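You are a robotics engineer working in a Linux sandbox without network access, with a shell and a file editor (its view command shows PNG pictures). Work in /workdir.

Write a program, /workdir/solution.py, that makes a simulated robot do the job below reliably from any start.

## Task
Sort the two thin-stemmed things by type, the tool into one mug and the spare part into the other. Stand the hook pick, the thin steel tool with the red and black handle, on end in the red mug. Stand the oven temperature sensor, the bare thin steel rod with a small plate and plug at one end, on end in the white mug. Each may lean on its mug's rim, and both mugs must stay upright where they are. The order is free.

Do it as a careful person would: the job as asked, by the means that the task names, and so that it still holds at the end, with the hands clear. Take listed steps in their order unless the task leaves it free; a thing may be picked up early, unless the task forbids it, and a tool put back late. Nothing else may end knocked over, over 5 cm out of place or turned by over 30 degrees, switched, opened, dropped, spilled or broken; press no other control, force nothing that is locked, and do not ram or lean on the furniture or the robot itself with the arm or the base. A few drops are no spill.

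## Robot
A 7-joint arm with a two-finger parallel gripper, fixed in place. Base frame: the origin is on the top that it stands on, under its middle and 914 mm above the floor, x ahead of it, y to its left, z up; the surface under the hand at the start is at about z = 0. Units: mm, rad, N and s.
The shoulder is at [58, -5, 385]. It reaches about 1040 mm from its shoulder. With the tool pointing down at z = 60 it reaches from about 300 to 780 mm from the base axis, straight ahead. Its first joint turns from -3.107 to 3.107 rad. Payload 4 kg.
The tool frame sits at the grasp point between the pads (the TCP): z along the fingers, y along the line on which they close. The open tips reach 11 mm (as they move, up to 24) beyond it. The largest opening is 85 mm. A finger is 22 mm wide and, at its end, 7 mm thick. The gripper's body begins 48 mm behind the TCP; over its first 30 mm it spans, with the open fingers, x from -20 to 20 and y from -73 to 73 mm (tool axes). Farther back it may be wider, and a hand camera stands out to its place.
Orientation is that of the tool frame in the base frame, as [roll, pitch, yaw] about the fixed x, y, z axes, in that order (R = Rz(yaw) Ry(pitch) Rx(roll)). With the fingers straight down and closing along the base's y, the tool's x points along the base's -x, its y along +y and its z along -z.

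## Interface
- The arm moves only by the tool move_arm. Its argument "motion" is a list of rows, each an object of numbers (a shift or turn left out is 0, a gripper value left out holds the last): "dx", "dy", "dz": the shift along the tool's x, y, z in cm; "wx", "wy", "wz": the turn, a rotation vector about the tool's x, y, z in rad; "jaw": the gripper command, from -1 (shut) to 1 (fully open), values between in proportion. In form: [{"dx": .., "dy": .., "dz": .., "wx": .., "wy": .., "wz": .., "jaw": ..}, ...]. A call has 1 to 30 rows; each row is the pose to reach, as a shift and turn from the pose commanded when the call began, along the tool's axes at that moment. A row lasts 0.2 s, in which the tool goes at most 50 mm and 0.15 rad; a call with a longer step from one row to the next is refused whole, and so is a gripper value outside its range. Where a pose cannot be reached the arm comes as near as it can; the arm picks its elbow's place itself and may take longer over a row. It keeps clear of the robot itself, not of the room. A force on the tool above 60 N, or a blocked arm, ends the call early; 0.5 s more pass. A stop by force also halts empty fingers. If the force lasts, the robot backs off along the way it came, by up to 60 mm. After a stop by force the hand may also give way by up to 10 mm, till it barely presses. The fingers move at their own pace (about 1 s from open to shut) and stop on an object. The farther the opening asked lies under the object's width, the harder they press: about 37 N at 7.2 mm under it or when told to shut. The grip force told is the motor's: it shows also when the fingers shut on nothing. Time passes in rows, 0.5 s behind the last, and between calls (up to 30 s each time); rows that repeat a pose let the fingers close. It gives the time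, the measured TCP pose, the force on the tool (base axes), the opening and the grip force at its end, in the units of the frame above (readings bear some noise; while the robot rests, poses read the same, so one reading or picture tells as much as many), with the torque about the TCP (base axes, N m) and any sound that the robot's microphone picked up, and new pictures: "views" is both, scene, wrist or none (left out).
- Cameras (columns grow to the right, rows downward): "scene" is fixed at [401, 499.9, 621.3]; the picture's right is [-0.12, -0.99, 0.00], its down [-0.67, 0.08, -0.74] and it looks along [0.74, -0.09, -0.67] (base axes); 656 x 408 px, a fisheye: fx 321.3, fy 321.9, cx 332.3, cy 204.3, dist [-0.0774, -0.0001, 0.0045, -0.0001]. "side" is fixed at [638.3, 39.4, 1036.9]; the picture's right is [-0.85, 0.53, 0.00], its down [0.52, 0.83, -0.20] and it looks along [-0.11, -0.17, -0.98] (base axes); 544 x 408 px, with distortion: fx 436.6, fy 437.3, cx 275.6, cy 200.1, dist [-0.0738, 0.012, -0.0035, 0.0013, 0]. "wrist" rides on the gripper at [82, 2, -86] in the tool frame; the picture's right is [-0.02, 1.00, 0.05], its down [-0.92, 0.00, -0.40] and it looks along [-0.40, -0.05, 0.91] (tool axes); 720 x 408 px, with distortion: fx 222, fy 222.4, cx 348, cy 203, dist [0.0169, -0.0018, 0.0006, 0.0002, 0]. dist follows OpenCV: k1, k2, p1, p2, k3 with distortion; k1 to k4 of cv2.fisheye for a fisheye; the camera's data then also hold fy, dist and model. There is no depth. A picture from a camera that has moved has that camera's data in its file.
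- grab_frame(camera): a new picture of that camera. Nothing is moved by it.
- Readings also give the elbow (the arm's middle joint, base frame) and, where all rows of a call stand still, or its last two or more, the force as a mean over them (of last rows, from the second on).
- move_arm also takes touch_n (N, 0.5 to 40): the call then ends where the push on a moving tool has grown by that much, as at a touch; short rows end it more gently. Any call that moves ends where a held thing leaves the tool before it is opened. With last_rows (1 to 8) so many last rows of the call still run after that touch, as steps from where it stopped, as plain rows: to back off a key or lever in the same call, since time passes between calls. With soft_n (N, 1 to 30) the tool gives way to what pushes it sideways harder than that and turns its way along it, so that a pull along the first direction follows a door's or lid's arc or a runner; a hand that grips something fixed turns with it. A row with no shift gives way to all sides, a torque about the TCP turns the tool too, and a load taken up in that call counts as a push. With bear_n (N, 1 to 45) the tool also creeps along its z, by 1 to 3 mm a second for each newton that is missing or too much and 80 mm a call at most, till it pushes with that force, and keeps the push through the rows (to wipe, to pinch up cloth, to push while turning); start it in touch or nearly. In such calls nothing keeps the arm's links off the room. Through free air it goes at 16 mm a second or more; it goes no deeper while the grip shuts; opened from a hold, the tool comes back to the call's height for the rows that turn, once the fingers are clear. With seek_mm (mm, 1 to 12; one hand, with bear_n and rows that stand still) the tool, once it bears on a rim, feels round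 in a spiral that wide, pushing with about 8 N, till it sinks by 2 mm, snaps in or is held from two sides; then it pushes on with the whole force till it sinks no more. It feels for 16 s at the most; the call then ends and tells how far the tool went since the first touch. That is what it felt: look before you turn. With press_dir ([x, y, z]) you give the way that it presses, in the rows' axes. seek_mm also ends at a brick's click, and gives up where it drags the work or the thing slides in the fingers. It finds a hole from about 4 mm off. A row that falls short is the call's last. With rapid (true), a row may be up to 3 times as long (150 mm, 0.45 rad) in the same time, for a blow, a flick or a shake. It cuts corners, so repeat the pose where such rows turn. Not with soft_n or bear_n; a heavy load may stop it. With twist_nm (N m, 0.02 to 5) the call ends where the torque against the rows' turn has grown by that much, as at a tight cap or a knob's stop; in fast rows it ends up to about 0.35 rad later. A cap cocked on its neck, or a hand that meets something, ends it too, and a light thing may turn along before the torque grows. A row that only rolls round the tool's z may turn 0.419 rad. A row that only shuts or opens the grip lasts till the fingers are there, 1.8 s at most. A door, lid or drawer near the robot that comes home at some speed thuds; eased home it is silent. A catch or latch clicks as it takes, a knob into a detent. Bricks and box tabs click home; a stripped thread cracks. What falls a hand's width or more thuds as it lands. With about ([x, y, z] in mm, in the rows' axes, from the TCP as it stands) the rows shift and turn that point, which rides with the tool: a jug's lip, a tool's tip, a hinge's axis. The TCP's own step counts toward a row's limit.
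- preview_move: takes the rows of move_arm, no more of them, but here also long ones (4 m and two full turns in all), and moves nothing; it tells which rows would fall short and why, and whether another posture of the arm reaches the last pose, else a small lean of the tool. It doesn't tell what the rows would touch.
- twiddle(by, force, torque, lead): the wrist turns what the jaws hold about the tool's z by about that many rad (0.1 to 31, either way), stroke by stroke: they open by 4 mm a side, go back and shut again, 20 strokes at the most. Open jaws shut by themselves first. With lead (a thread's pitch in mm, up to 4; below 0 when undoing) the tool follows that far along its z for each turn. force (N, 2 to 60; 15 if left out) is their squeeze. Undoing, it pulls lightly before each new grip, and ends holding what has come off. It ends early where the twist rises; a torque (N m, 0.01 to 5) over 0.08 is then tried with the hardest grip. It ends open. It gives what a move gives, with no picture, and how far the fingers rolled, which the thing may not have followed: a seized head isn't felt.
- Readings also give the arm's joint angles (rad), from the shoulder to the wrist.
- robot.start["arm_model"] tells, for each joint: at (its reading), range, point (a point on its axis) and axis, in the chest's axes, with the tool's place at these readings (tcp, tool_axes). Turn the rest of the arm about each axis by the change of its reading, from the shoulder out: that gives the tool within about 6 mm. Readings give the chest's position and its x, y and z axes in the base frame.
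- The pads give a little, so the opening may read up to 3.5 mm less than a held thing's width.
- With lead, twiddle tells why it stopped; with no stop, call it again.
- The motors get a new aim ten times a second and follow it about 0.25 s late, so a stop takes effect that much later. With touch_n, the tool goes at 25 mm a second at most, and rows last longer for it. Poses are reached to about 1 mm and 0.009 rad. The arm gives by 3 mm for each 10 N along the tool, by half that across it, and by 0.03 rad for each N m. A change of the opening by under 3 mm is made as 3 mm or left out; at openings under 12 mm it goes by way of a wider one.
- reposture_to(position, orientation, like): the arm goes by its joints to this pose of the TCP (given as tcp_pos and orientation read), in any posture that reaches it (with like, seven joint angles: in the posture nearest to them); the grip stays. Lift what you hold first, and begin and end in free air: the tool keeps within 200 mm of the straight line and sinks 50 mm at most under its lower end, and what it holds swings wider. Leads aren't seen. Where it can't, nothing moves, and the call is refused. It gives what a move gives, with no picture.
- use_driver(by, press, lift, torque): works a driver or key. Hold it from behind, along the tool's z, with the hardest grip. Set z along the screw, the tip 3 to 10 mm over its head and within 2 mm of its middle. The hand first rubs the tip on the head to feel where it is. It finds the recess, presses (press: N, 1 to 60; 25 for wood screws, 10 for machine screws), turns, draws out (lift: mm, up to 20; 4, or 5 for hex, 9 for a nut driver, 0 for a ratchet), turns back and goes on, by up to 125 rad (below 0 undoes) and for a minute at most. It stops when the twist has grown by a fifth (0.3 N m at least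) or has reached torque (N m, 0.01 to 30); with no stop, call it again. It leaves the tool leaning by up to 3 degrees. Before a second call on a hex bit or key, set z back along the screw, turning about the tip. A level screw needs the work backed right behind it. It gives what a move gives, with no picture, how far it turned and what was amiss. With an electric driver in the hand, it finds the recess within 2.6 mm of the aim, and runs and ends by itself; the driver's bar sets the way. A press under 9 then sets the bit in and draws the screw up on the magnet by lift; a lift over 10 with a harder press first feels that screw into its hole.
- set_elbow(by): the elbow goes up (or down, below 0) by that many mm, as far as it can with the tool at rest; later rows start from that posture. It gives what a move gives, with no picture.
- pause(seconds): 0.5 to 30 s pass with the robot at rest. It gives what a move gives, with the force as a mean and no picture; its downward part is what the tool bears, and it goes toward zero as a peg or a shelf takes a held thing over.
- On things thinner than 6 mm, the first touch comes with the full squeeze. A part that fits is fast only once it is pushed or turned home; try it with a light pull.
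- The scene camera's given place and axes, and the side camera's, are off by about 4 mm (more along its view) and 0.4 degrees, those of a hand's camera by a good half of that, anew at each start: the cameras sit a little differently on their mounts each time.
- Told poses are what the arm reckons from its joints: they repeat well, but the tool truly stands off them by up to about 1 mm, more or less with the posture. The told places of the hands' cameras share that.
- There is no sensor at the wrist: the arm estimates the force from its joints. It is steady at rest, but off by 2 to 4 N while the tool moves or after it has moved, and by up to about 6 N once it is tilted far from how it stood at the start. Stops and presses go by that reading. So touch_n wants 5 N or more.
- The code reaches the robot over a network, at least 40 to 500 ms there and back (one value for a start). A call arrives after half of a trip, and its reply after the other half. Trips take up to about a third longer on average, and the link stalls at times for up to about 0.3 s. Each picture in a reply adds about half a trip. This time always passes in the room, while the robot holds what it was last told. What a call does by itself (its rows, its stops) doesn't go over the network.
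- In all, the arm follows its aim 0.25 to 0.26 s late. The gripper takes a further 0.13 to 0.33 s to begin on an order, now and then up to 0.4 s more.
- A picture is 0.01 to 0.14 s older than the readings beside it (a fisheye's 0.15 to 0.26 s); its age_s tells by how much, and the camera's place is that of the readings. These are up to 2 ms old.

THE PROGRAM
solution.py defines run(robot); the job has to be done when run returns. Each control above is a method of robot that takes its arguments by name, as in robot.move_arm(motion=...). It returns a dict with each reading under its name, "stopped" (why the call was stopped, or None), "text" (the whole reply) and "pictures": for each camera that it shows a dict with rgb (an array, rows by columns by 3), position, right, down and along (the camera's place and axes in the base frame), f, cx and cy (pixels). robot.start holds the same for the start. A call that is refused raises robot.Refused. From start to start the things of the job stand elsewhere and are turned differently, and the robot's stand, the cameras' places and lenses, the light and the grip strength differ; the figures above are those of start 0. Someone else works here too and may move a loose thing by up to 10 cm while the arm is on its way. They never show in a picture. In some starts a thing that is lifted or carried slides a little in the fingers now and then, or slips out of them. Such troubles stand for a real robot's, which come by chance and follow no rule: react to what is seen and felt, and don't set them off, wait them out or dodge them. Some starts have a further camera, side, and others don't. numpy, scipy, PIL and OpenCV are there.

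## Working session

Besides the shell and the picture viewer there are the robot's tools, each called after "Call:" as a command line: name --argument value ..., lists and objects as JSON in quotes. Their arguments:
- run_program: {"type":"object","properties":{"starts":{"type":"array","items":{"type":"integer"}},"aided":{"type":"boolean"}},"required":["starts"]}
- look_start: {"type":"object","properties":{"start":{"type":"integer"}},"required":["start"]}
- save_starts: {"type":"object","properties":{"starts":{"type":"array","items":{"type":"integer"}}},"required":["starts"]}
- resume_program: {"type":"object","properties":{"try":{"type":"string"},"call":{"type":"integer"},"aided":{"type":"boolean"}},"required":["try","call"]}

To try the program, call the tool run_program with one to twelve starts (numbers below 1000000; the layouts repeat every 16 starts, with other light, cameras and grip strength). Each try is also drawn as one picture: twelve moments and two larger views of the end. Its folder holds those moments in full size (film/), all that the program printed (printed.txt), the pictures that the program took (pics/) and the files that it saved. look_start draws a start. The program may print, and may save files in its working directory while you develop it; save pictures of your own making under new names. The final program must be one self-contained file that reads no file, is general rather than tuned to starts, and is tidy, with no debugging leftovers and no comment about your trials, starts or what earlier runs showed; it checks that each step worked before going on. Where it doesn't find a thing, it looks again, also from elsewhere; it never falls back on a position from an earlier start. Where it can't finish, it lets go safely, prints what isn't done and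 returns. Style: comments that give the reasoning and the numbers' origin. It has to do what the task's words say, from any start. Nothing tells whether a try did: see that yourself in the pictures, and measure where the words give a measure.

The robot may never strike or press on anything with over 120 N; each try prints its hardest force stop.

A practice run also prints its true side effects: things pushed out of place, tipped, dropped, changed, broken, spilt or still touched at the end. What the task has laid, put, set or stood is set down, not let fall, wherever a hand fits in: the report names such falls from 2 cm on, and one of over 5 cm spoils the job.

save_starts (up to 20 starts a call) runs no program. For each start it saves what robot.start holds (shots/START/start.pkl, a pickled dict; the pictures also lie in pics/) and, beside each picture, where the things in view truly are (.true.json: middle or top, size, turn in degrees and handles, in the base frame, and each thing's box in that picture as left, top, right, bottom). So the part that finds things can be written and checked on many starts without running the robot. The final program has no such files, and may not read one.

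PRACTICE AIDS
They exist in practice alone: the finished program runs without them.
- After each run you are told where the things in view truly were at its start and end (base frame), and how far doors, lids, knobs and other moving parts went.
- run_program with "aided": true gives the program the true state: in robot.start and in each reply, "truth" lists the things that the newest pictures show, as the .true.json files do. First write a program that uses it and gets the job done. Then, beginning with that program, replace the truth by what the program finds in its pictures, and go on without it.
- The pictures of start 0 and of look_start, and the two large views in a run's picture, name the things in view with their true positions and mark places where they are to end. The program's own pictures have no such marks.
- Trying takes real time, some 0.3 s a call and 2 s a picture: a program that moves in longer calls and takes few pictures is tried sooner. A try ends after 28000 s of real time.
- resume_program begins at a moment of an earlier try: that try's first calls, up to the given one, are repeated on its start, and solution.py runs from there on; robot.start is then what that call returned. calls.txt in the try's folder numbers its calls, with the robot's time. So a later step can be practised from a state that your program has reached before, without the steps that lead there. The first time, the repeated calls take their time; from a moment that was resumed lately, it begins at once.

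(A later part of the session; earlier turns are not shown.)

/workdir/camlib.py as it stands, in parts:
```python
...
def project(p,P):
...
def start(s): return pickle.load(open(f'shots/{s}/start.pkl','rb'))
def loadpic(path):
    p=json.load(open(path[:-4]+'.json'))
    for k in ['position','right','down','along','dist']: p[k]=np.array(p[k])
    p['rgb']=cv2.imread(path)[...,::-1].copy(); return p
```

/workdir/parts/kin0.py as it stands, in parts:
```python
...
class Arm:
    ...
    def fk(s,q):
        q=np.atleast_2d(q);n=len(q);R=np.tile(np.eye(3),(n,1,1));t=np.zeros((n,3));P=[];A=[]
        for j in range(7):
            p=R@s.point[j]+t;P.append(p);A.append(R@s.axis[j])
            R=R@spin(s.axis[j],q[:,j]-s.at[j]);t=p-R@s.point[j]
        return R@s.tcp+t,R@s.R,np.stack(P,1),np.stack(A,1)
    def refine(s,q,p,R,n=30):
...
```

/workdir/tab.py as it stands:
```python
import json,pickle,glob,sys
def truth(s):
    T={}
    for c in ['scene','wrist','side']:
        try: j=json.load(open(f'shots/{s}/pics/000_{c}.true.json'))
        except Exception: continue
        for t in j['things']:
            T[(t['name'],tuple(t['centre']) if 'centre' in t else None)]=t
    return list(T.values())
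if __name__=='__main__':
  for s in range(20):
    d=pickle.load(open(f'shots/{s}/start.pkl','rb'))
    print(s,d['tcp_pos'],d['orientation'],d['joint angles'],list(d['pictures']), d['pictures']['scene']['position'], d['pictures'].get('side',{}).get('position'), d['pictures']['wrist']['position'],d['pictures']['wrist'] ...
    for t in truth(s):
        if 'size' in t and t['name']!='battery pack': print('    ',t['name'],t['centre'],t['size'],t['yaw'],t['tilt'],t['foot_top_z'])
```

Call:
run_program --starts '[0]' --aided true

```text
start 0: the program ran to its end; ended at 46 s after 23 calls; force stops 0; side effects: none; picture: runs/002_start0/film.png
truly, at the start (base frame, mm): hook pick middle [660.0, -227.0, 10.0], turned -84.0 degrees; mug middle [489.0, 14.0, 47.0], turned -177.0 degrees; oven temperature sensor middle [861.0, -187.0, 6.0], turned -93.0 degrees; mug middle [466.0, -107.0, 47.0], turned -72.0 degrees; driver chuck middle [573.0, 32.0, 198.0], turned to -0.0 degrees (shut 0.0, open 360.0); direction switch middle [654.0, 56.0, 174.0], slid to -4.0 (shut -4.0, open 4.0); driver trigger middle [635.0, 48.0, 155.0], slid to -0.0 (shut 0.0, open 7.0); impact driver middle [654.0, 52.0, 140.0], turned -166.0 degrees; battery pack middle [659.0, 54.0, 20.0], turned -166.0 degrees
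truly, at the end (base frame, mm): hook pick middle [660.0, -227.0, 10.0], turned -84.0 degrees; mug middle [489.0, 14.0, 47.0], turned -177.0 degrees; oven temperature sensor middle [861.0, -187.0, 6.0], turned -93.0 degrees; mug middle [466.0, -107.0, 47.0], turned -72.0 degrees; range knob middle [795.0, -28.0, 14.0], turned 137.0 degrees; pliers middle [855.0, -2.0, 6.0], turned 144.0 degrees; range knob middle [705.0, -40.0, 14.0], turned -137.0 degrees; pliers handle middle [879.0, 7.0, 6.0], turned to -0.0 degrees (shut 0.0, open 32.0); knob bezel middle [753.0, 26.0, 4.0], turned -131.0 degrees; pan drawer middle [669.0, -108.0, -164.0], slid to 0.0 (shut 0.0, open 400.0); knob bezel middle [866.0, 75.0, 4.0], turned -148.0 degrees; battery pack middle [659.0, 54.0, 20.0], turned -166.0 degrees; impact driver middle [654.0, 52.0, 140.0], turned -166.0 degrees; driver trigger middle [635.0, 48.0, 155.0], slid to -0.0 (shut 0.0, open 7.0); driver chuck middle [573.0, 32.0, 198.0], turned to -0.0 degrees (shut 0.0, open 360.0)
truly, parts that move: driver chuck turns from 0 (shut) to 360 (open) degrees: -0 at the start, -0 to -0 on the way, -0 at the end; direction switch slides from -4 (shut) to 4 (open) mm: -4 at the start, -4 to -4 on the way, -4 at the end; driver trigger slides from 0 (shut) to 7 (open) mm: -0 at the start, -0 to -0 on the way, -0 at the end; frother button slides from 0 (shut) to 2 (open) mm: -0 at the start, -0 to -0 on the way, -0 at the end; pan drawer slides from 0 (shut) to 400 (open) mm: 0 at the start, 0 to 0 on the way, 0 at the end; pliers handle turns from 0 (shut) to 32 (open) degrees: -0 at the start, -0 to -0 on the way, -0 at the end; microwave start key slides from 0 (shut) to 2 (open) mm: -0 at the start, -0 to -0 on the way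, -0 at the end
 -0.757  1.361 -0.031] [231.1, 239.9, 685.9] fkerr [-0.2    0.016  0.379] [-1.2, 0.0, -1.8] 85.1 None
time_s: 27.9|tcp_pos: [532.2, 77.4, 338.0]|orientation: [-3.14, -0.098, -0.541]|ft_force: [-1.2, 0.0, -1.8]|moment: [-0.1, -0.2, -0.03]|width: 85.1|gr
mv 28.7 [532.3, 77.5, 339.3] [ 0.99   0.757  1.442  1.599 -0.756  1.363 -0.035] [231.0, 239.0, 686.2] fkerr [0.096 0.345 0.414] [-0.7, -0.1, -1.7] 85.1 None
mv 29.9 [531.7, 78.3, 439.7] [ 0.979  0.658  1.497  1.361 -0.651  1.592 -0.134] [216.0, 212.1, 714.1] fkerr [ 0.431 -0.32   0.137] [-1.3, 2.3, -1.8] 85.1 None
mv 31.1 [532.2, 77.4, 339.2] [ 0.99   0.763  1.447  1.599 -0.759  1.367 -0.03 ] [231.0, 241.0, 684.9] fkerr [-0.151 -0.151 -0.378] [0.1, -0.5, 0.9] 85.1 None
mv 32.8 [449.7, -79.4, 330.5] [ 0.665  0.524  1.297  1.799 -0.534  1.237  0.782] [236.1, 125.0, 745.9] fkerr [-0.223 -0.473 -0.127] [1.4, 2.3, 0.1] 85.1 None
mv 34.6 [559.4, -190.4, 290.1] [ 0.464  0.497  0.92   2.084 -0.949  0.178  1.281] [247.1, 85.0, 751.9] fkerr [ 0.132  0.174 -0.007] [-0.9, 2.1, 1.1] 85.1 None
mv 36.3 [661.2, -219.5, 150.5] [-0.072  0.836  0.227  1.808 -1.031 -0.154  1.358] [372.2, -28.2, 666.1] fkerr [-0.239 -0.219 -0.682] [-1.5, 0.5, 0.3] 85.1 None
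mv 37.5 [660.7, -220.1, 70.3] [-0.22   1.007  0.003  1.787 -0.817 -0.375  1.204] [406.1, -82.8, 609.7] fkerr [-0.323  0.445 -0.37 ] [-1.1, 1.5, -0.2] 85.1 None
mv 39.3 [839.7, -219.8, 109.9] [ 0.199  1.33   0.942  1.058 -1.007  0.525  0.778] [463.0, 73.0, 480.1] fkerr [-0.099 -0.669 -0.022] [-2.4, 0.8, 0.6] 85.1 None
mv 40.8 [849.5, -239.6, 50.1] [ 0.133  1.442  0.901  0.956 -1.019  0.466  0.759] [475.0, 47.0, 433.9] fkerr [ 0.561  0.671 -0.338] [0.0, 1.5, 0.9] 42.8 None
jaw0 41.7 [849.6, -239.5, 50.4] [ 0.133  1.44   0.901  0.956 -1.019  0.466  0.759] [475.0, 47.0, 433.9] fkerr [1.124 0.659 0.865] [-0.1, 1.3, 1.1] 42.8 None
jaw-0.5 43.3 [849.6, -239.6, 50.4] [ 0.133  1.44   0.901  0.956 -1.019  0.466  0.759] [475.0, 47.0, 433.9] fkerr [1.124 0.759 0.865] [-0.1, 1.1, 1.1] 20.9 None
jaw-0.7 44.5 [849.6, -239.6, 50.3] [ 0.133  1.442  0.901  0.956 -1.019  0.466  0.759] [475.0, 47.0, 433.9] fkerr [ 0.461  0.671 -0.538] [-0.1, 1.5, 0.9] 12.8 None
jaw-1 45.9 [849.6, -239.6, 50.3] [ 0.133  1.442  0.901  0.956 -1.019  0.466  0.759] [475.0, 47.0, 433.9] fkerr [ 0.461  0.671 -0.538] [-0.1, 1.3, 1.1] 0.0 None
would fall short: row 1 (row 1: joint 4 at its end (1 is at the shoulder); short by 200.0 mm and 0.0 rad; no clear posture reaches the last pose from here)
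cpu 0.03919982500000008
```

```bash
cd /workdir; ls runs/002_start0 runs/002_start0/pics; head -c 3800 runs/002_start0/printed.txt; cat runs/002_start0/calls.txt | cut -c1-150 | head -12
python3 -c "
import cv2,glob,numpy as np
f=sorted(glob.glob('runs/002_start0/pics/*wrist.png'));print(f)
ims=[cv2.imread(x) for x in f]
ims=ims[-10:-4]+[ims[-3],ims[-1]]
cv2.imwrite('v/a.png',np.vstack([np.hstack(ims[i:i+2]) for i in range(0,8,2)]))"
```

```text
runs/002_start0:
calls.txt
film
film.png
pics
printed.txt
solution.py

runs/002_start0/pics:
000_scene.json
000_scene.png
000_side.json
000_side.png
000_wrist.json
000_wrist.png
003_wrist.json
003_wrist.png
016_wrist.json
016_wrist.png
017_wrist.json
017_wrist.png
019_wrist.json
019_wrist.png
020_wrist.json
020_wrist.png
021_wrist.json
021_wrist.png
022_wrist.json
022_wrist.png
024_wrist.json
024_wrist.png
025_wrist.json
025_wrist.png
026_wrist.json
026_wrist.png
027_wrist.json
027_wrist.png
(array([[  60.124,    1.273, 1429.485]]), array([[[-1., -0.,  0.],
        [ 0., -1.,  0.],
        [ 0.,  0.,  1.]]]), array([[[  60.   ,   -0.1  ,  256.5  ],
        [  60.002,   -5.476,  384.8  ],
        [  60.011,  -11.889,  595.199],
        [  59.988,   -5.491,  805.564],
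        [  59.974,    0.943, 1014.054],
        [  60.025,    1.041, 1119.985],
        [  60.069,    1.296, 1287.385]]]), array([[[ 0.,  0.,  1.],
        [ 0.,  1.,  0.],
        [ 0.,  0., -1.],
        [ 0.,  1., -0.],
        [-0., -0., -1.],
        [ 0.,  1., -0.],
        [-0., -0., -1.]]]))
start 0.0 [448.2, 101.6, 363.0] [-0.323  0.365 -0.789  1.672  0.272  1.218  2.613] [196.0, -53.2, 779.0] fkerr [0.143 0.157 0.219] [0.0, 0.0, 0.0] 85.1 None
mv 1.3 [450.3, 100.5, 364.1] [-0.325  0.368 -0.787  1.665  0.274  1.223  2.616] [197.1, -54.1, 779.1] fkerr [ 0.174 -0.807 -0.069] [-1.1, 1.1, -0.2] 85.1 None
time_s: 1.3
tcp_pos: [450.3, 100.5, 364.1]
orientation: [3.14, 0.0, 3.142]
ft_force: [-1.1, 1.1, -0.2]
moment: [-0.2, -0.12, -0.19]
width: 85.1
grasp_force: 0.0
joint angles: [-0.325, 0.368, -0.787, 1.665, 0.274, 1.223, 2.616]
elbow: [197.1, -54.1, 779.1]
joints allow a turn about the tool's z of: [6.109, -1.222]
chest position: [-0.0, -0.1, 384.8]
chest axes: [[1.0, 0.0, 0.0], [0.0, 1.0, 0.0], [0.0, 0.0, 1.0]]
mv 2.0 [450.4, 99.6, 363.0] [-0.326  0.368 -0.787  1.669  0.274  1.22   2.618] [197.1, -54.1, 779.1] fkerr [-0.641 -0.241 -0.106] [-0.9, 0.9, 0.3] 85.1 None
mv 3.3 [448.9, -0.5, 340.2] [-0.574  0.358 -0.763  1.756  0.267  1.138  2.869] [175.9, -83.9, 781.1] fkerr [ 0.157  0.482 -0.233] [-2.1, 1.5, 0.0] 85.1 None
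['wrist']
mv 4.5 [450.6, 101.3, 362.7] [-0.314  0.374 -0.785  1.663  0.283  1.225  2.606] [200.0, -52.8, 778.1] fkerr [ 0.445 -0.387 -0.301] [-0.8, 0.2, 0.1] 85.1 None
want [0.3 0.3 0.  1.6 0.  1.2 2. ] [[474.92  129.599 375.858]]
rp 7.2 [475.3, 129.1, 375.9] [ 0.272  0.302 -0.035  1.595  0.009  1.204  1.995] [182.0, 28.0, 786.8] fkerr [0.055 0.474 0.783] [-2.2, 0.1, -1.5] 85.1 None
time_s: 7.2|tcp_pos: [475.3, 129.1, 375.9]|orientation: [3.105, 0.014, 2.301]|ft_force: [-2.2, 0.1, -1.5]|moment: [0.03, -0.4, -0.13]|width: 85.1|gras
mv 8.0 [475.1, 130.2, 376.8] [ 0.272  0.304 -0.037  1.593  0.01   1.208  1.993] [182.1, 29.0, 786.1] fkerr [-0.338 -0.251 -0.4  ] [-2.3, 0.1, -1.9] 85.1 None
mv 9.1 [575.1, 129.6, 377.1] [ 0.223  0.529 -0.03   1.239  0.01   1.337  2.051] [267.9, 41.8, 748.1] fkerr [ 0.58  -0.282  0.294] [-2.2, -0.3, -0.5] 85.1 None
want [ 0.3  0.3  0.   1.6  0.   1.2 -2. ] [[474.846 129.657 375.856]]
rp 21.5 [475.1, 129.4, 375.5] [ 0.325  0.302  0.037  1.599 -0.017  1.203 -1.979] [179.9, 35.1, 787.0] fkerr [-0.409  0.55  -0.309] [-0.8, -0.6, 0.3] 85.1 None
time_s: 21.5|tcp_pos: [475.1, 129.4, 375.5]|orientation: [-3.109, 0.019, -1.696]|ft_force: [-0.8, -0.6, 0.3]|moment: [0.21, -0.12, -0.08]|width: 85.1|
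want [ 1.   0.8  1.5  1.6 -0.8  1.4  0. ] [[532.096  77.987 338.413]]
rp 27.9 [532.2, 77.4, 338.0] [ 0.99   0.759  1.442  1.602 -0.757  1.361 -0.031] [231.1, 239.9, 685.9] fkerr [-0.2    0.016  0.379] [-1.2, 0.0, -1.8] 85.1 None
time_s: 27.9|tcp_pos: [532.2, 77.4, 338.0]|orientation: [-3.14, -0.098, -0.541]|ft_force: [-1.2, 0.0, -1.8]|moment: [-0.1, -0.2, -0.03]|width: 85.1|gr
mv 28.7 [532.3, 77.5, 339.3] [ 0.99   0.757  1.442  1.599 -0.756  1.363 -0.035] [231.0, 239.0, 686.2] fkerr [0.096 0.345 0.414] [-0.7, -0.1, -1.7] 85.1 None
mv 29.9 [531.7, 78.3, 439.7] [ 0.979  0.658  1.497  1.361 -0.651  1.592 -0.134] [216.0, 212.1, 714.1] fkerr [ 0.431 -0.32   0.137] [-1.3, 2.3, -1.8] 85.1 None
mv 31.1 [532.2, 77.4, 339.2] [ 0.99   0.763  1.447  1.599 -0.759  1.367 -0.03 ] [231.0, 241.0, 684.9] fkerr [-0.151 -0.151 -0.378] [0.1, -0.5, 0.9] 85.1 None
mv 32.8 [449.7, -79.4, 330.5] [ 0.665  0.524  1.297  1.799 -0.534  1.237  0.782] [236.1 1.3 s move_arm
2 2.0 s move_arm
3 3.3 s move_arm
4 4.5 s move_arm
5 7.2 s reposture_to
6 8.0 s move_arm
7 9.1 s move_arm
8 21.5 s reposture_to
9 27.9 s reposture_to
10 28.7 s move_arm
11 29.9 s move_arm
12 31.1 s move_arm
['runs/002_start0/pics/000_wrist.png', 'runs/002_start0/pics/003_wrist.png', 'runs/002_start0/pics/016_wrist.png', 'runs/002_start0/pics/017_wrist.png', 'runs/002_start0/pics/019_wrist.png', 'runs/002_start0/pics/020_wrist.png', 'runs/002_start0/pics/021_wrist.png', 'runs/002_start0/pics/022_wrist.png', 'runs/002_start0/pics/024_wrist.png', 'runs/002_start0/pics/025_wrist.png', 'runs/002_start0/pics/026_wrist.png', 'runs/002_start0/pics/027_wrist.png']
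```

View /workdir/v/a.png

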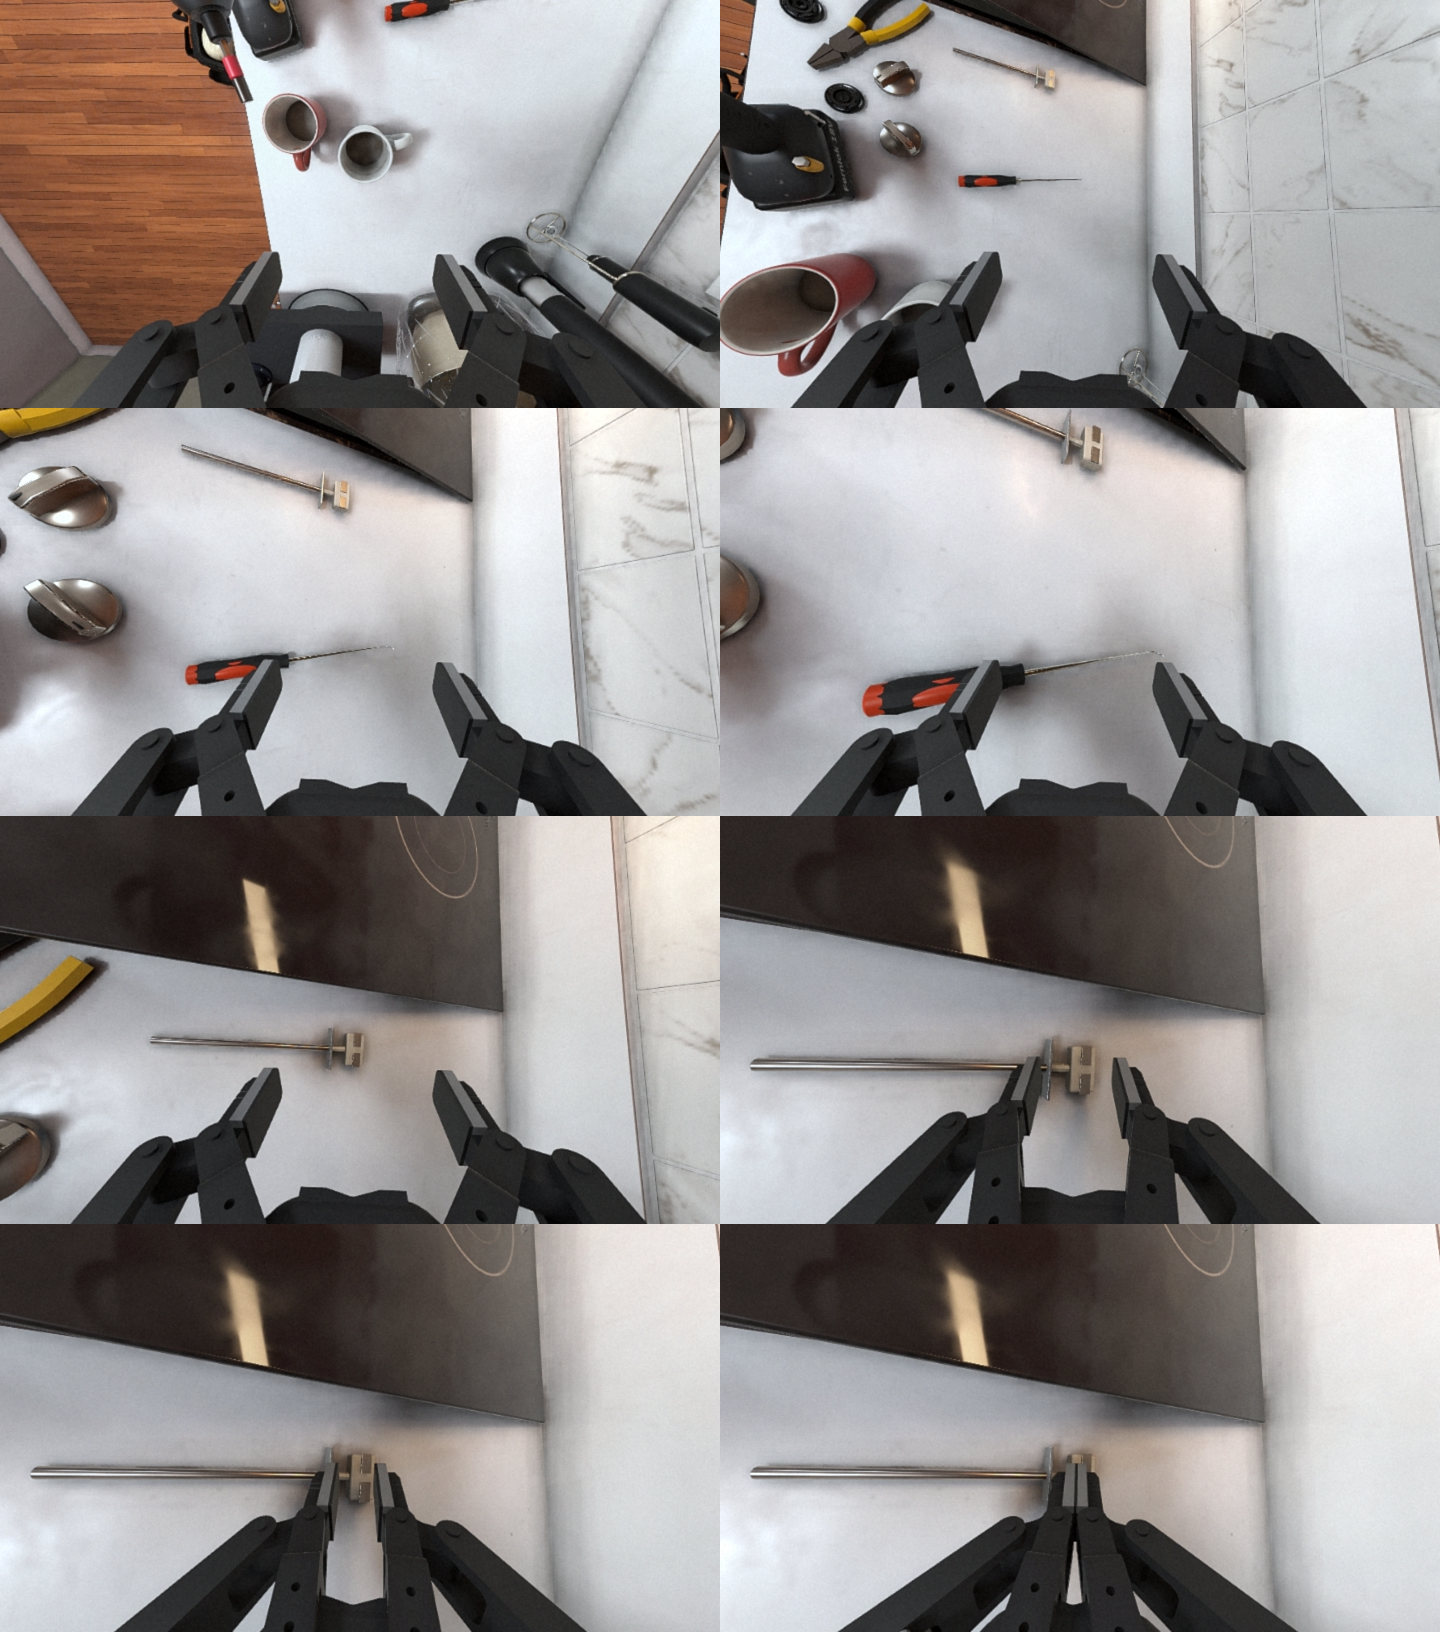

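```bash
cd /workdir; python3 - <<'E'
import sys,re; sys.path.insert(0,'/workdir');sys.path.insert(0,'parts')
from camlib import *
from kin0 import *
np.set_printoptions(precision=3,suppress=True,linewidth=200)
arm=Arm(start(0))
L=[l for l in open('runs/002_start0/printed.txt') if l[:3] in('mv ','rp ','sta')]
Q=[np.array(re.findall(r'\[([^\]]*)\]',l)[1].split(),float) for l in L]
for i in range(1,len(L)):
    if L[i][:2]!='mv': continue
    p0,R0=[x[0] for x in arm.fk(Q[i-1])[:2]];p1,R1=[x[0] for x in arm.fk(Q[i])[:2]]
    w=Rot.from_matrix(R0.T@R1).as_rotvec();q=Q[i-1]
    for t in np.linspace(0,1,30): q=arm.refine(q,p0+t*(p1-p0),R0@Rot.from_rotvec(w*t).as_matrix(),3)
    print((q[0]-Q[i]))
ims=[]
def strip(f,c,yaw,z,w=30):
    p=loadpic(f'runs/002_start0/pics/{f}_wrist.png');a=np.radians(yaw);u=np.array([np.cos(a),np.sin(a),0]);v=np.array([-np.sin(a),np.cos(a),0])
    U,V=np.meshgrid(np.arange(-120,120,.2),np.arange(w,-w,-.2))
    uv=project(p,np.r_[c,z]+U[...,None]*u+V[...,None]*v).astype(np.float32)
    im=cv2.remap(p['rgb'],uv[...,0],uv[...,1],cv2.INTER_CUBIC)
    for k in range(0,1200,50): cv2.line(im,(k,0),(k,10 if (k-600)%250 else 25),(0,160,0),1)
    for k in range(0,300,50): cv2.line(im,(0,k),(10,k),(0,160,0),1)
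    ims.append(im)
strip('021',[861,-187],-93,6);strip('022',[861,-187],-93,6);strip('017',[660,-227],-84,10,20);strip('020',[660,-227],-84,10,20)
cv2.imwrite('v/a.png',np.vstack(ims)[...,::-1])
E
```

```text
[ 0. -0.  0.  0. -0. -0.  0.]
[-0.  0. -0. -0.  0.  0. -0.]
[ 0.001 -0.     0.002  0.    -0.001 -0.     0.001]
[-0.  0. -0. -0.  0.  0. -0.]
[ 0.001 -0.     0.002  0.    -0.001 -0.     0.001]
[ 0.007 -0.     0.013  0.    -0.007 -0.     0.005]
[ 0.     0.001  0.001  0.    -0.001  0.001  0.001]
[ 0.001  0.005  0.009  0.    -0.007  0.004  0.005]
[-0.003 -0.01  -0.015 -0.     0.012 -0.009 -0.01 ]
[ 0.006  0.01   0.018  0.    -0.012  0.008  0.013]
[-0.005 -0.003 -0.009 -0.     0.019 -0.004 -0.018]
[ 0.01   0.001  0.015  0.     0.029  0.008 -0.034]
[-0.008  0.    -0.012 -0.    -0.011 -0.007  0.017]
[ 0.006  0.007  0.021  0.    -0.029  0.011  0.013]
[ 0.004  0.004  0.013  0.    -0.019  0.006  0.008]
```

View /workdir/v/a.png

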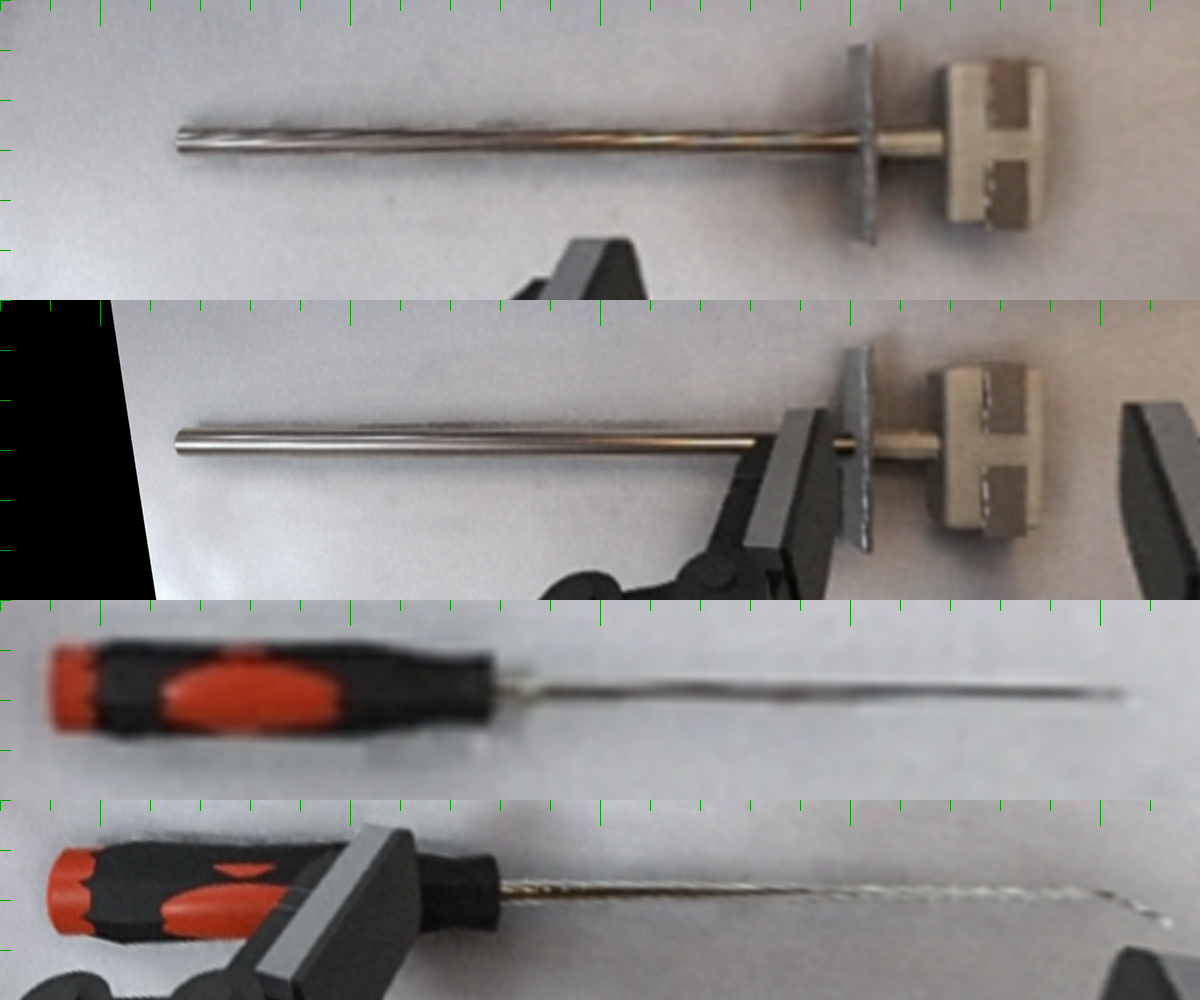

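Call:
save_starts --starts '[20,21,22,23,24,25,26,27,28,29,30,31,32,33,34,35,36,37,38,39]'

```text
shots/20: start.pkl, pics/000_scene.true.json, pics/000_wrist.true.json, pics/000_side.true.json
shots/21: start.pkl, pics/000_scene.true.json, pics/000_wrist.true.json, pics/000_side.true.json
shots/22: start.pkl, pics/000_scene.true.json, pics/000_wrist.true.json, pics/000_side.true.json
shots/23: start.pkl, pics/000_scene.true.json, pics/000_wrist.true.json, pics/000_side.true.json
shots/24: start.pkl, pics/000_scene.true.json, pics/000_wrist.true.json, pics/000_side.true.json
shots/25: start.pkl, pics/000_scene.true.json, pics/000_wrist.true.json, pics/000_side.true.json
shots/26: start.pkl, pics/000_scene.true.json, pics/000_wrist.true.json, pics/000_side.true.json
shots/27: start.pkl, pics/000_scene.true.json, pics/000_wrist.true.json, pics/000_side.true.json
shots/28: start.pkl, pics/000_scene.true.json, pics/000_wrist.true.json, pics/000_side.true.json
shots/29: start.pkl, pics/000_scene.true.json, pics/000_wrist.true.json, pics/000_side.true.json
shots/30: start.pkl, pics/000_scene.true.json, pics/000_wrist.true.json, pics/000_side.true.json
shots/31: start.pkl, pics/000_scene.true.json, pics/000_wrist.true.json, pics/000_side.true.json
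shots/32: start.pkl, pics/000_scene.true.json, pics/000_wrist.true.json, pics/000_side.true.json
shots/33: start.pkl, pics/000_scene.true.json, pics/000_wrist.true.json, pics/000_side.true.json
shots/34: start.pkl, pics/000_scene.true.json, pics/000_wrist.true.json, pics/000_side.true.json
shots/35: start.pkl, pics/000_scene.true.json, pics/000_wrist.true.json, pics/000_side.true.json
shots/36: start.pkl, pics/000_scene.true.json, pics/000_wrist.true.json, pics/000_side.true.json
shots/37: start.pkl, pics/000_scene.true.json, pics/000_wrist.true.json, pics/000_side.true.json
shots/38: start.pkl, pics/000_scene.true.json, pics/000_wrist.true.json, pics/000_side.true.json
shots/39: start.pkl, pics/000_scene.true.json, pics/000_wrist.true.json, pics/000_side.true.json
```

Call:
save_starts --starts '[40,41,42,43,44,45,46,47,48,49,50,51,52,53,54,55,56,62,71,72]'

```text
shots/40: start.pkl, pics/000_scene.true.json, pics/000_wrist.true.json, pics/000_side.true.json
shots/41: start.pkl, pics/000_scene.true.json, pics/000_wrist.true.json, pics/000_side.true.json
shots/42: start.pkl, pics/000_scene.true.json, pics/000_wrist.true.json, pics/000_side.true.json
shots/43: start.pkl, pics/000_scene.true.json, pics/000_wrist.true.json, pics/000_side.true.json
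shots/44: start.pkl, pics/000_scene.true.json, pics/000_wrist.true.json, pics/000_side.true.json
shots/45: start.pkl, pics/000_scene.true.json, pics/000_wrist.true.json, pics/000_side.true.json
shots/46: start.pkl, pics/000_scene.true.json, pics/000_wrist.true.json, pics/000_side.true.json
shots/47: start.pkl, pics/000_scene.true.json, pics/000_wrist.true.json, pics/000_side.true.json
shots/48: start.pkl, pics/000_scene.true.json, pics/000_wrist.true.json, pics/000_side.true.json
shots/49: start.pkl, pics/000_scene.true.json, pics/000_wrist.true.json, pics/000_side.true.json
shots/50: start.pkl, pics/000_scene.true.json, pics/000_wrist.true.json, pics/000_side.true.json
shots/51: start.pkl, pics/000_scene.true.json, pics/000_wrist.true.json, pics/000_side.true.json
shots/52: start.pkl, pics/000_scene.true.json, pics/000_wrist.true.json, pics/000_side.true.json
shots/53: start.pkl, pics/000_scene.true.json, pics/000_wrist.true.json, pics/000_side.true.json
shots/54: start.pkl, pics/000_scene.true.json, pics/000_wrist.true.json, pics/000_side.true.json
shots/55: start.pkl, pics/000_scene.true.json, pics/000_wrist.true.json, pics/000_side.true.json
shots/56: start.pkl, pics/000_scene.true.json, pics/000_wrist.true.json, pics/000_side.true.json
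shots/62: start.pkl, pics/000_scene.true.json, pics/000_wrist.true.json, pics/000_side.true.json
shots/71: start.pkl, pics/000_scene.true.json, pics/000_wrist.true.json, pics/000_side.true.json
shots/72: start.pkl, pics/000_scene.true.json, pics/000_wrist.true.json, pics/000_side.true.json
```

```bash
cd /workdir; python3 -c "
import cv2,numpy as np,os
from camlib import *
S=sorted(int(s) for s in os.listdir('shots'))[8:]
ims=[]
for s in S:
    im=cv2.resize(cv2.imread(f'shots/{s}/pics/000_wrist.png'),(240,136),interpolation=cv2.INTER_AREA)
    cv2.putText(im,str(s),(5,20),0,.6,(0,255,0),2);ims.append(im)
while len(ims)%6: ims.append(ims[0]*0)
cv2.imwrite('v/a.png',np.vstack([np.hstack(ims[i:i+6]) for i in range(0,len(ims),6)]))
print([s for s in S if 'side' not in start(s)['pictures']])
T=np.array([start(s)['tcp_pos']+[start(s)['pictures']['wrist']['f'],np.degrees(np.arccos(-start(s)['pictures']['wrist']['along'][2]))] for s in S]);print(T.min(0),T.max(0))
print([(s,start(s)['tcp_pos']) for s in S if s%16 in(4,7,8,14)])
from tab import truth
print({(t['name'],tuple(t['size'])) for s in S for t in truth(s) if t['name'] in('mug','hook pick','oven temperature sensor')})
print(np.array([start(s)['pictures']['wrist']['dist'] for s in S]).min(0),np.array([start(s)['pictures']['wrist']['dist'] for s in S]).max(0))
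"
```

```text
[]
[ 180.2        -383.1         278.9         215.3          20.52815257] [539.7        284.3        415.1        307.3         30.27677401]
[(8, [497.1, -26.2, 340.4]), (14, [497.5, 16.6, 340.9]), (20, [497.3, -0.6, 341.1]), (23, [180.2, -329.5, 278.9]), (24, [319.6, -383.1, 333.0]), (30, [496.3, 16.5, 340.2]), (36, [497.5, -0.5, 340.4]), (39, [464.7, -280.0, 358.8]), (40, [496.9, -26.4, 340.7]), (46, [509.7, -188.1, 367.4]), (52, [482.6, -135.8, 399.1]), (55, [496.4, -30.8, 340.1]), (56, [497.3, -26.6, 340.9]), (62, [330.2, -317.5, 308.6]), (71, [496.5, -31.1, 339.9]), (72, [497.5, -27.0, 340.8])]
{('hook pick', (217.0, 21.0, 22.0)), ('oven temperature sensor', (175.0, 40.0, 14.0)), ('mug', (116.0, 78.0, 95.0))}
[-0.0168 -0.0275 -0.0024 -0.0019  0.    ] [0.0576 0.0206 0.0024 0.0011 0.    ]
```

View /workdir/v/a.png

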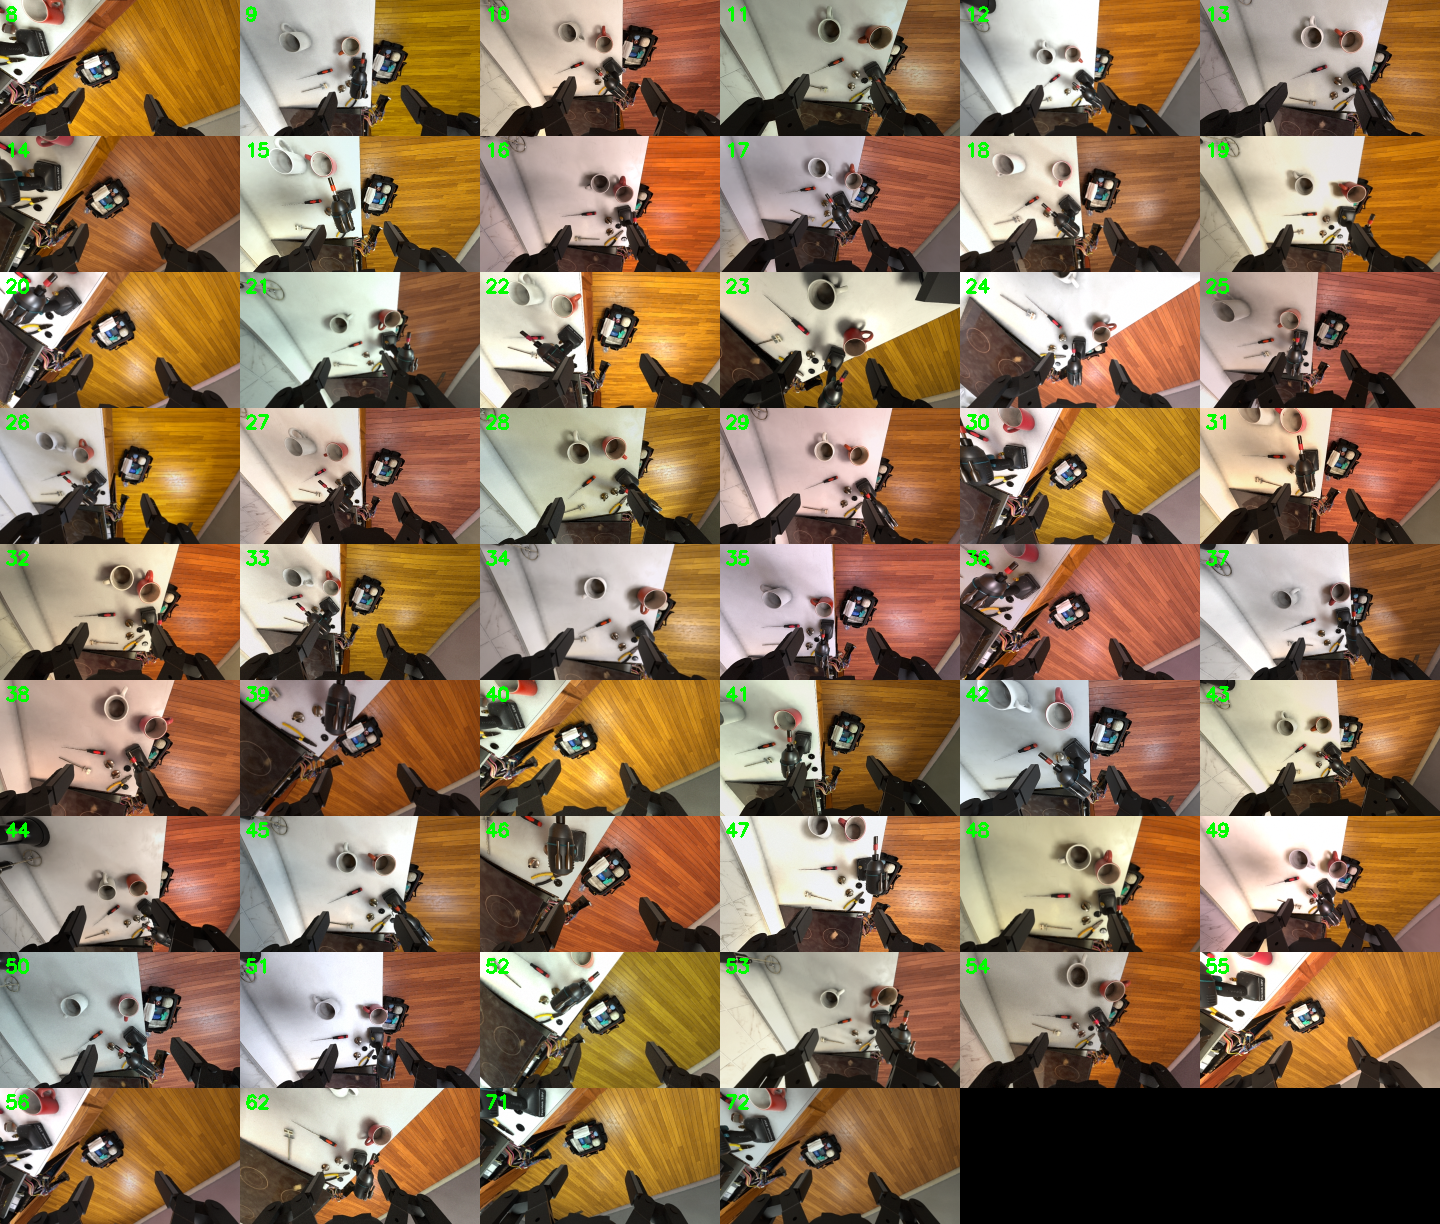

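```bash
cd /workdir; cat > parts/a_head.py <<'E'
"""Stand the hook pick in the red mug and the oven sensor in the white mug.

Each thing is taken by its thin stem and stood heavy end down, which keeps its
weight inside the mug. All seeing is done with the wrist camera, the only one
that can always be pointed at the work. Units are mm, rad and N, in the base
frame unless a comment says otherwise.
"""
import itertools
from dataclasses import dataclass

import cv2
import numpy as np
from scipy import ndimage, optimize
from scipy.spatial.transform import Rotation

X, Y, UP = np.eye(3)


class Setback(Exception):
    """A step did not work out; the job looks again and carries on."""


def unit(v):
    v = np.asarray(v, float)
    return v / np.linalg.norm(v, axis=-1, keepdims=True)


def spin(axis, angle):
    """Rotation matrices about one unit axis, for one angle or many."""
    k = np.cross(np.eye(3), axis)
    angle = np.asarray(angle, float)[..., None, None]
    return np.eye(3) + np.sin(angle) * k + (1 - np.cos(angle)) * (k @ k)


def heading(yaw):
    return np.stack([np.cos(yaw), np.sin(yaw), np.zeros_like(yaw)], -1)


def combos(*choices):
    """Every combination of the choices, as one flat array for each."""
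    return [g.ravel() for g in np.meshgrid(*choices, indexing="ij")]


def disk(radius):
    return cv2.getStructuringElement(cv2.MORPH_ELLIPSE, (2 * radius + 1,) * 2)


E
cat > parts/b_view.py <<'E'
# ------------------------------------------------------------------ pictures

class View:
    """A wrist picture, scaled so that the white counter reads 1, 1, 1."""

    def __init__(self, reading):
        pic = reading["pictures"]["wrist"]
        self.eye = np.array(pic["position"], float)
        self.axes = np.array([pic["right"], pic["down"], pic["along"]], float)
        self.focal = np.array([pic["f"], pic.get("fy", pic["f"])])
        self.middle = np.array([pic["cx"], pic["cy"]])
        self.dist = np.array(pic.get("dist", np.zeros(5)), float)
        self.tcp, self.tool = tool_pose(reading)
        rgb = np.asarray(pic["rgb"], np.float32)
        self.size = np.array(rgb.shape[1::-1])
        # The counter is the palest thing: take the palest 5 % of the pixels.
        pale = rgb.min(2)
        self.rgb = rgb / np.median(rgb[pale >= np.percentile(pale, 95)], 0)
        self.clear = self._beside_fingers(reading["width"])

    def _beside_fingers(self, opening):
        """1 where the room shows, 0 where the hand is in the way."""
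        clear = np.ones(self.rgb.shape[:2], np.float32)
        for block in finger_blocks(opening):
            corners = self.project(self.tcp + block @ self.tool.T, limit=np.inf)
            cv2.fillConvexPoly(clear, cv2.convexHull(np.int32(corners.round())), 0)
        return clear

    def project(self, points, limit=4.0):
        """Pixels of points; those behind or far beside the lens fall outside."""
        local = (points - self.eye) @ self.axes.T
        depth = np.maximum(local[..., 2], 1e-3)
        x, y = local[..., 0] / depth, local[..., 1] / depth
        outside = x * x + y * y > limit
        r2 = np.minimum(x * x + y * y, 4.0)
        k1, k2, p1, p2, k3 = self.dist
        gain = 1 + r2 * (k1 + r2 * (k2 + r2 * k3))
        bent = np.stack([x * gain + 2 * p1 * x * y + p2 * (r2 + 2 * x * x),
                         y * gain + 2 * p2 * x * y + p1 * (r2 + 2 * y * y)], -1)
        return np.where(outside[..., None], -99.0, bent * self.focal + self.middle)

    def sample(self, points, image=None):
        """The colours at a 2-D array of points, and which of them are in sight."""
        pixels = self.project(points).astype(np.float32)
        values = cv2.remap(self.rgb if image is None else image, pixels, None,
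                           cv2.INTER_LINEAR, borderMode=cv2.BORDER_REPLICATE)
        return values, cv2.remap(self.clear, pixels, None, cv2.INTER_LINEAR) > 0.99


def tool_pose(reading):
    return (np.array(reading["tcp_pos"], float),
            Rotation.from_euler("xyz", reading["orientation"]).as_matrix())


def tip_reach(opening):
    """How far the tips lie beyond the TCP: 24 shut, 11 open, on an arc between."""
    return 24 - 13 * (max(opening, 0) / 85) ** 2


def finger_blocks(opening):
    """Corners (tool frame) of convex blocks that cover the hand in the picture."""
    def section(half_x, inner, outer, z):
        return [(x, y, z) for x in (-half_x, half_x) for y in (inner, outer)]

    gap, tip = opening / 2, tip_reach(opening)
    pad = section(14, gap - 2.5, gap + 10, tip + 2) + section(14, gap - 2.5, gap + 17, tip - 38)
    link = section(21, gap - 5, gap + 30, tip - 36) + section(22, 4, 76, -75)
    palm = section(40, -40, 40, -72) + section(22, -26, 26, -56)
    return [np.array(b) * (1, side, 1) for b in (pad, link, palm) for side in (-1, 1)]


def saturation(rgb):
    return 1 - rgb.min(-1) / np.maximum(rgb.max(-1), 1e-3)


def is_white(rgb):
    return (rgb.min(-1) > 0.42) & (saturation(rgb) < 0.25)


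def level_grid(centre, half_x, half_y, step, yaw=0.0):
    """Points on a level plane, columns along the heading yaw and rows across it."""
    x, y = np.meshgrid(np.arange(-half_x, half_x + step / 2, step),
                       np.arange(-half_y, half_y + step / 2, step))
    return centre + x[..., None] * heading(yaw) + y[..., None] * heading(yaw + np.pi / 2)


def find_front_edge(views, height):
    """(yaw, distance from the origin) of the line where white counter meets wood."""
    grid = level_grid(np.array([450, 0, height]), 650, 900, 3)
    border, white_area = [], []
    for view in views:
        rgb, seen = view.sample(grid, cv2.GaussianBlur(view.rgb, (0, 0), 0.8))
        white = cv2.morphologyEx(np.uint8(is_white(rgb) & seen), cv2.MORPH_OPEN, disk(2))
        wood = cv2.erode(np.uint8((saturation(rgb) > 0.35) & (rgb.max(-1) > 0.2) & seen), disk(1))
        border.append(grid[(white > cv2.erode(white, disk(1))) & (cv2.dilate(wood, disk(4)) > 0)])
        white_area.append(grid[::3, ::3][white[::3, ::3] > 0])
    border, white_area = np.vstack(border), np.vstack(white_area)
    # The robot is clamped to that edge, so the line passes within 400 of it.
    bins = np.arange(0, 480, 2.0)
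    best = (0, 0, 0)
    for yaw in np.radians(np.arange(-180, 180, 0.5)):
        out = heading(yaw + np.pi / 2)
        votes = np.convolve(np.histogram(border @ out, bins)[0], np.ones(3), "same")
        white = np.histogram(white_area @ out, bins)[0].cumsum()
        # White within 60 beyond a line speaks against it.
        score = votes[:200] - 0.5 * (white[30:230] - white[3:203])
        best = max(best, (score.max(), yaw, bins[score.argmax()] + 1))
    score, yaw, distance = best
    if score < 25:
        return None
    on_line = border[np.abs(border @ heading(yaw + np.pi / 2) - distance) < 5]
    slope, distance = np.polyfit(on_line @ heading(yaw), on_line @ heading(yaw + np.pi / 2), 1)
    return yaw + slope, distance


E
cat > t_edge.py <<'E'
import os,pickle,time
exec(open('parts/a_head.py').read()+open('parts/b_view.py').read())
from tab import truth
from camlib import start
S=sorted(int(s) for s in os.listdir('shots'))
R={}
for s in S:
    z=[t for t in truth(s) if t['name']=='mug'][0]['foot_top_z'][0]
    e=find_front_edge([View(start(s))],0)
    R.setdefault(s%16,[]).append(None if e is None else (round(float(np.degrees(e[0])),1),round(e[1])))
for k in R: print(k,R[k])
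ims=[]
from camlib import loadpic
for f,w in [('021',85),('022',42.8),('025',20.9),('027',0)]:
    p=loadpic(f'runs/002_start0/pics/{f}_wrist.png')
    v0=View(start(0));A=np.array([p['right'],p['down'],p['along']]);T=A.T@v0.axes@v0.tool;tcp=p['position']-T@(v0.tool.T@(v0.eye-v0.tcp))
    v=View(dict(pictures=dict(wrist=p),tcp_pos=tcp,orientation=Rotation.from_matrix(T).as_euler('xyz'),width=w));ims.append(v)
ims+=[View(start(s)) for s in (3,6)]
out=[]
for v in ims:
    im=np.uint8(np.clip(v.rgb*220,0,255));im[v.clear==0,1]=np.minimum(im[v.clear==0,1].astype(int)+60,255);out.append(im[180:])
cv2.imwrite('v/a.png',np.vstack([np.hstack(out[i:i+2]) for i in range(0,6,2)])[...,::-1])
E
time python3 t_edge.py
```

```text
0 [(-0.6, 126), (-0.4, 120), (-0.3, 119), (-0.0, 118)]
1 [(-1.5, 112), (2.8, 84), (-2.1, 119), (0.5, 97)]
2 [(4.6, 118), (4.5, 123), (4.6, 120), None]
3 [(0.8, 112), (0.7, 114), (1.3, 109), (0.9, 115)]
4 [(-42.7, 169), (-42.2, 164), (-42.4, 167), (-42.2, 156)]
5 [(6.2, 144), (6.0, 140), (6.7, 138), (6.8, 133)]
6 [None, (-4.1, 128), (-4.2, 117), (-3.9, 117)]
7 [(-49.5, 146), (-49.6, 149), (-49.5, 150), (-49.4, 166), (-49.7, 164)]
8 [(-45.3, 140), (-45.2, 123), (-45.5, 139), (-45.6, 137), (-45.0, 139)]
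9 [(-5.1, 142), (-5.3, 146), (-5.2, 150)]
10 [None, (6.3, 145), (5.8, 145)]
11 [(5.9, 127), (5.2, 146), (7.4, 121)]
12 [(3.4, 127), (3.3, 122), (3.4, 123)]
13 [(3.5, 109), (3.7, 110), (3.4, 111)]
14 [(-39.3, 162), (-39.2, 158), (-39.0, 145), (-39.3, 147)]
15 [(0.0, 114), (0.0, 117), (-0.1, 115)]
real	0m10.905s
user	0m10.249s
sys	0m0.736s
```

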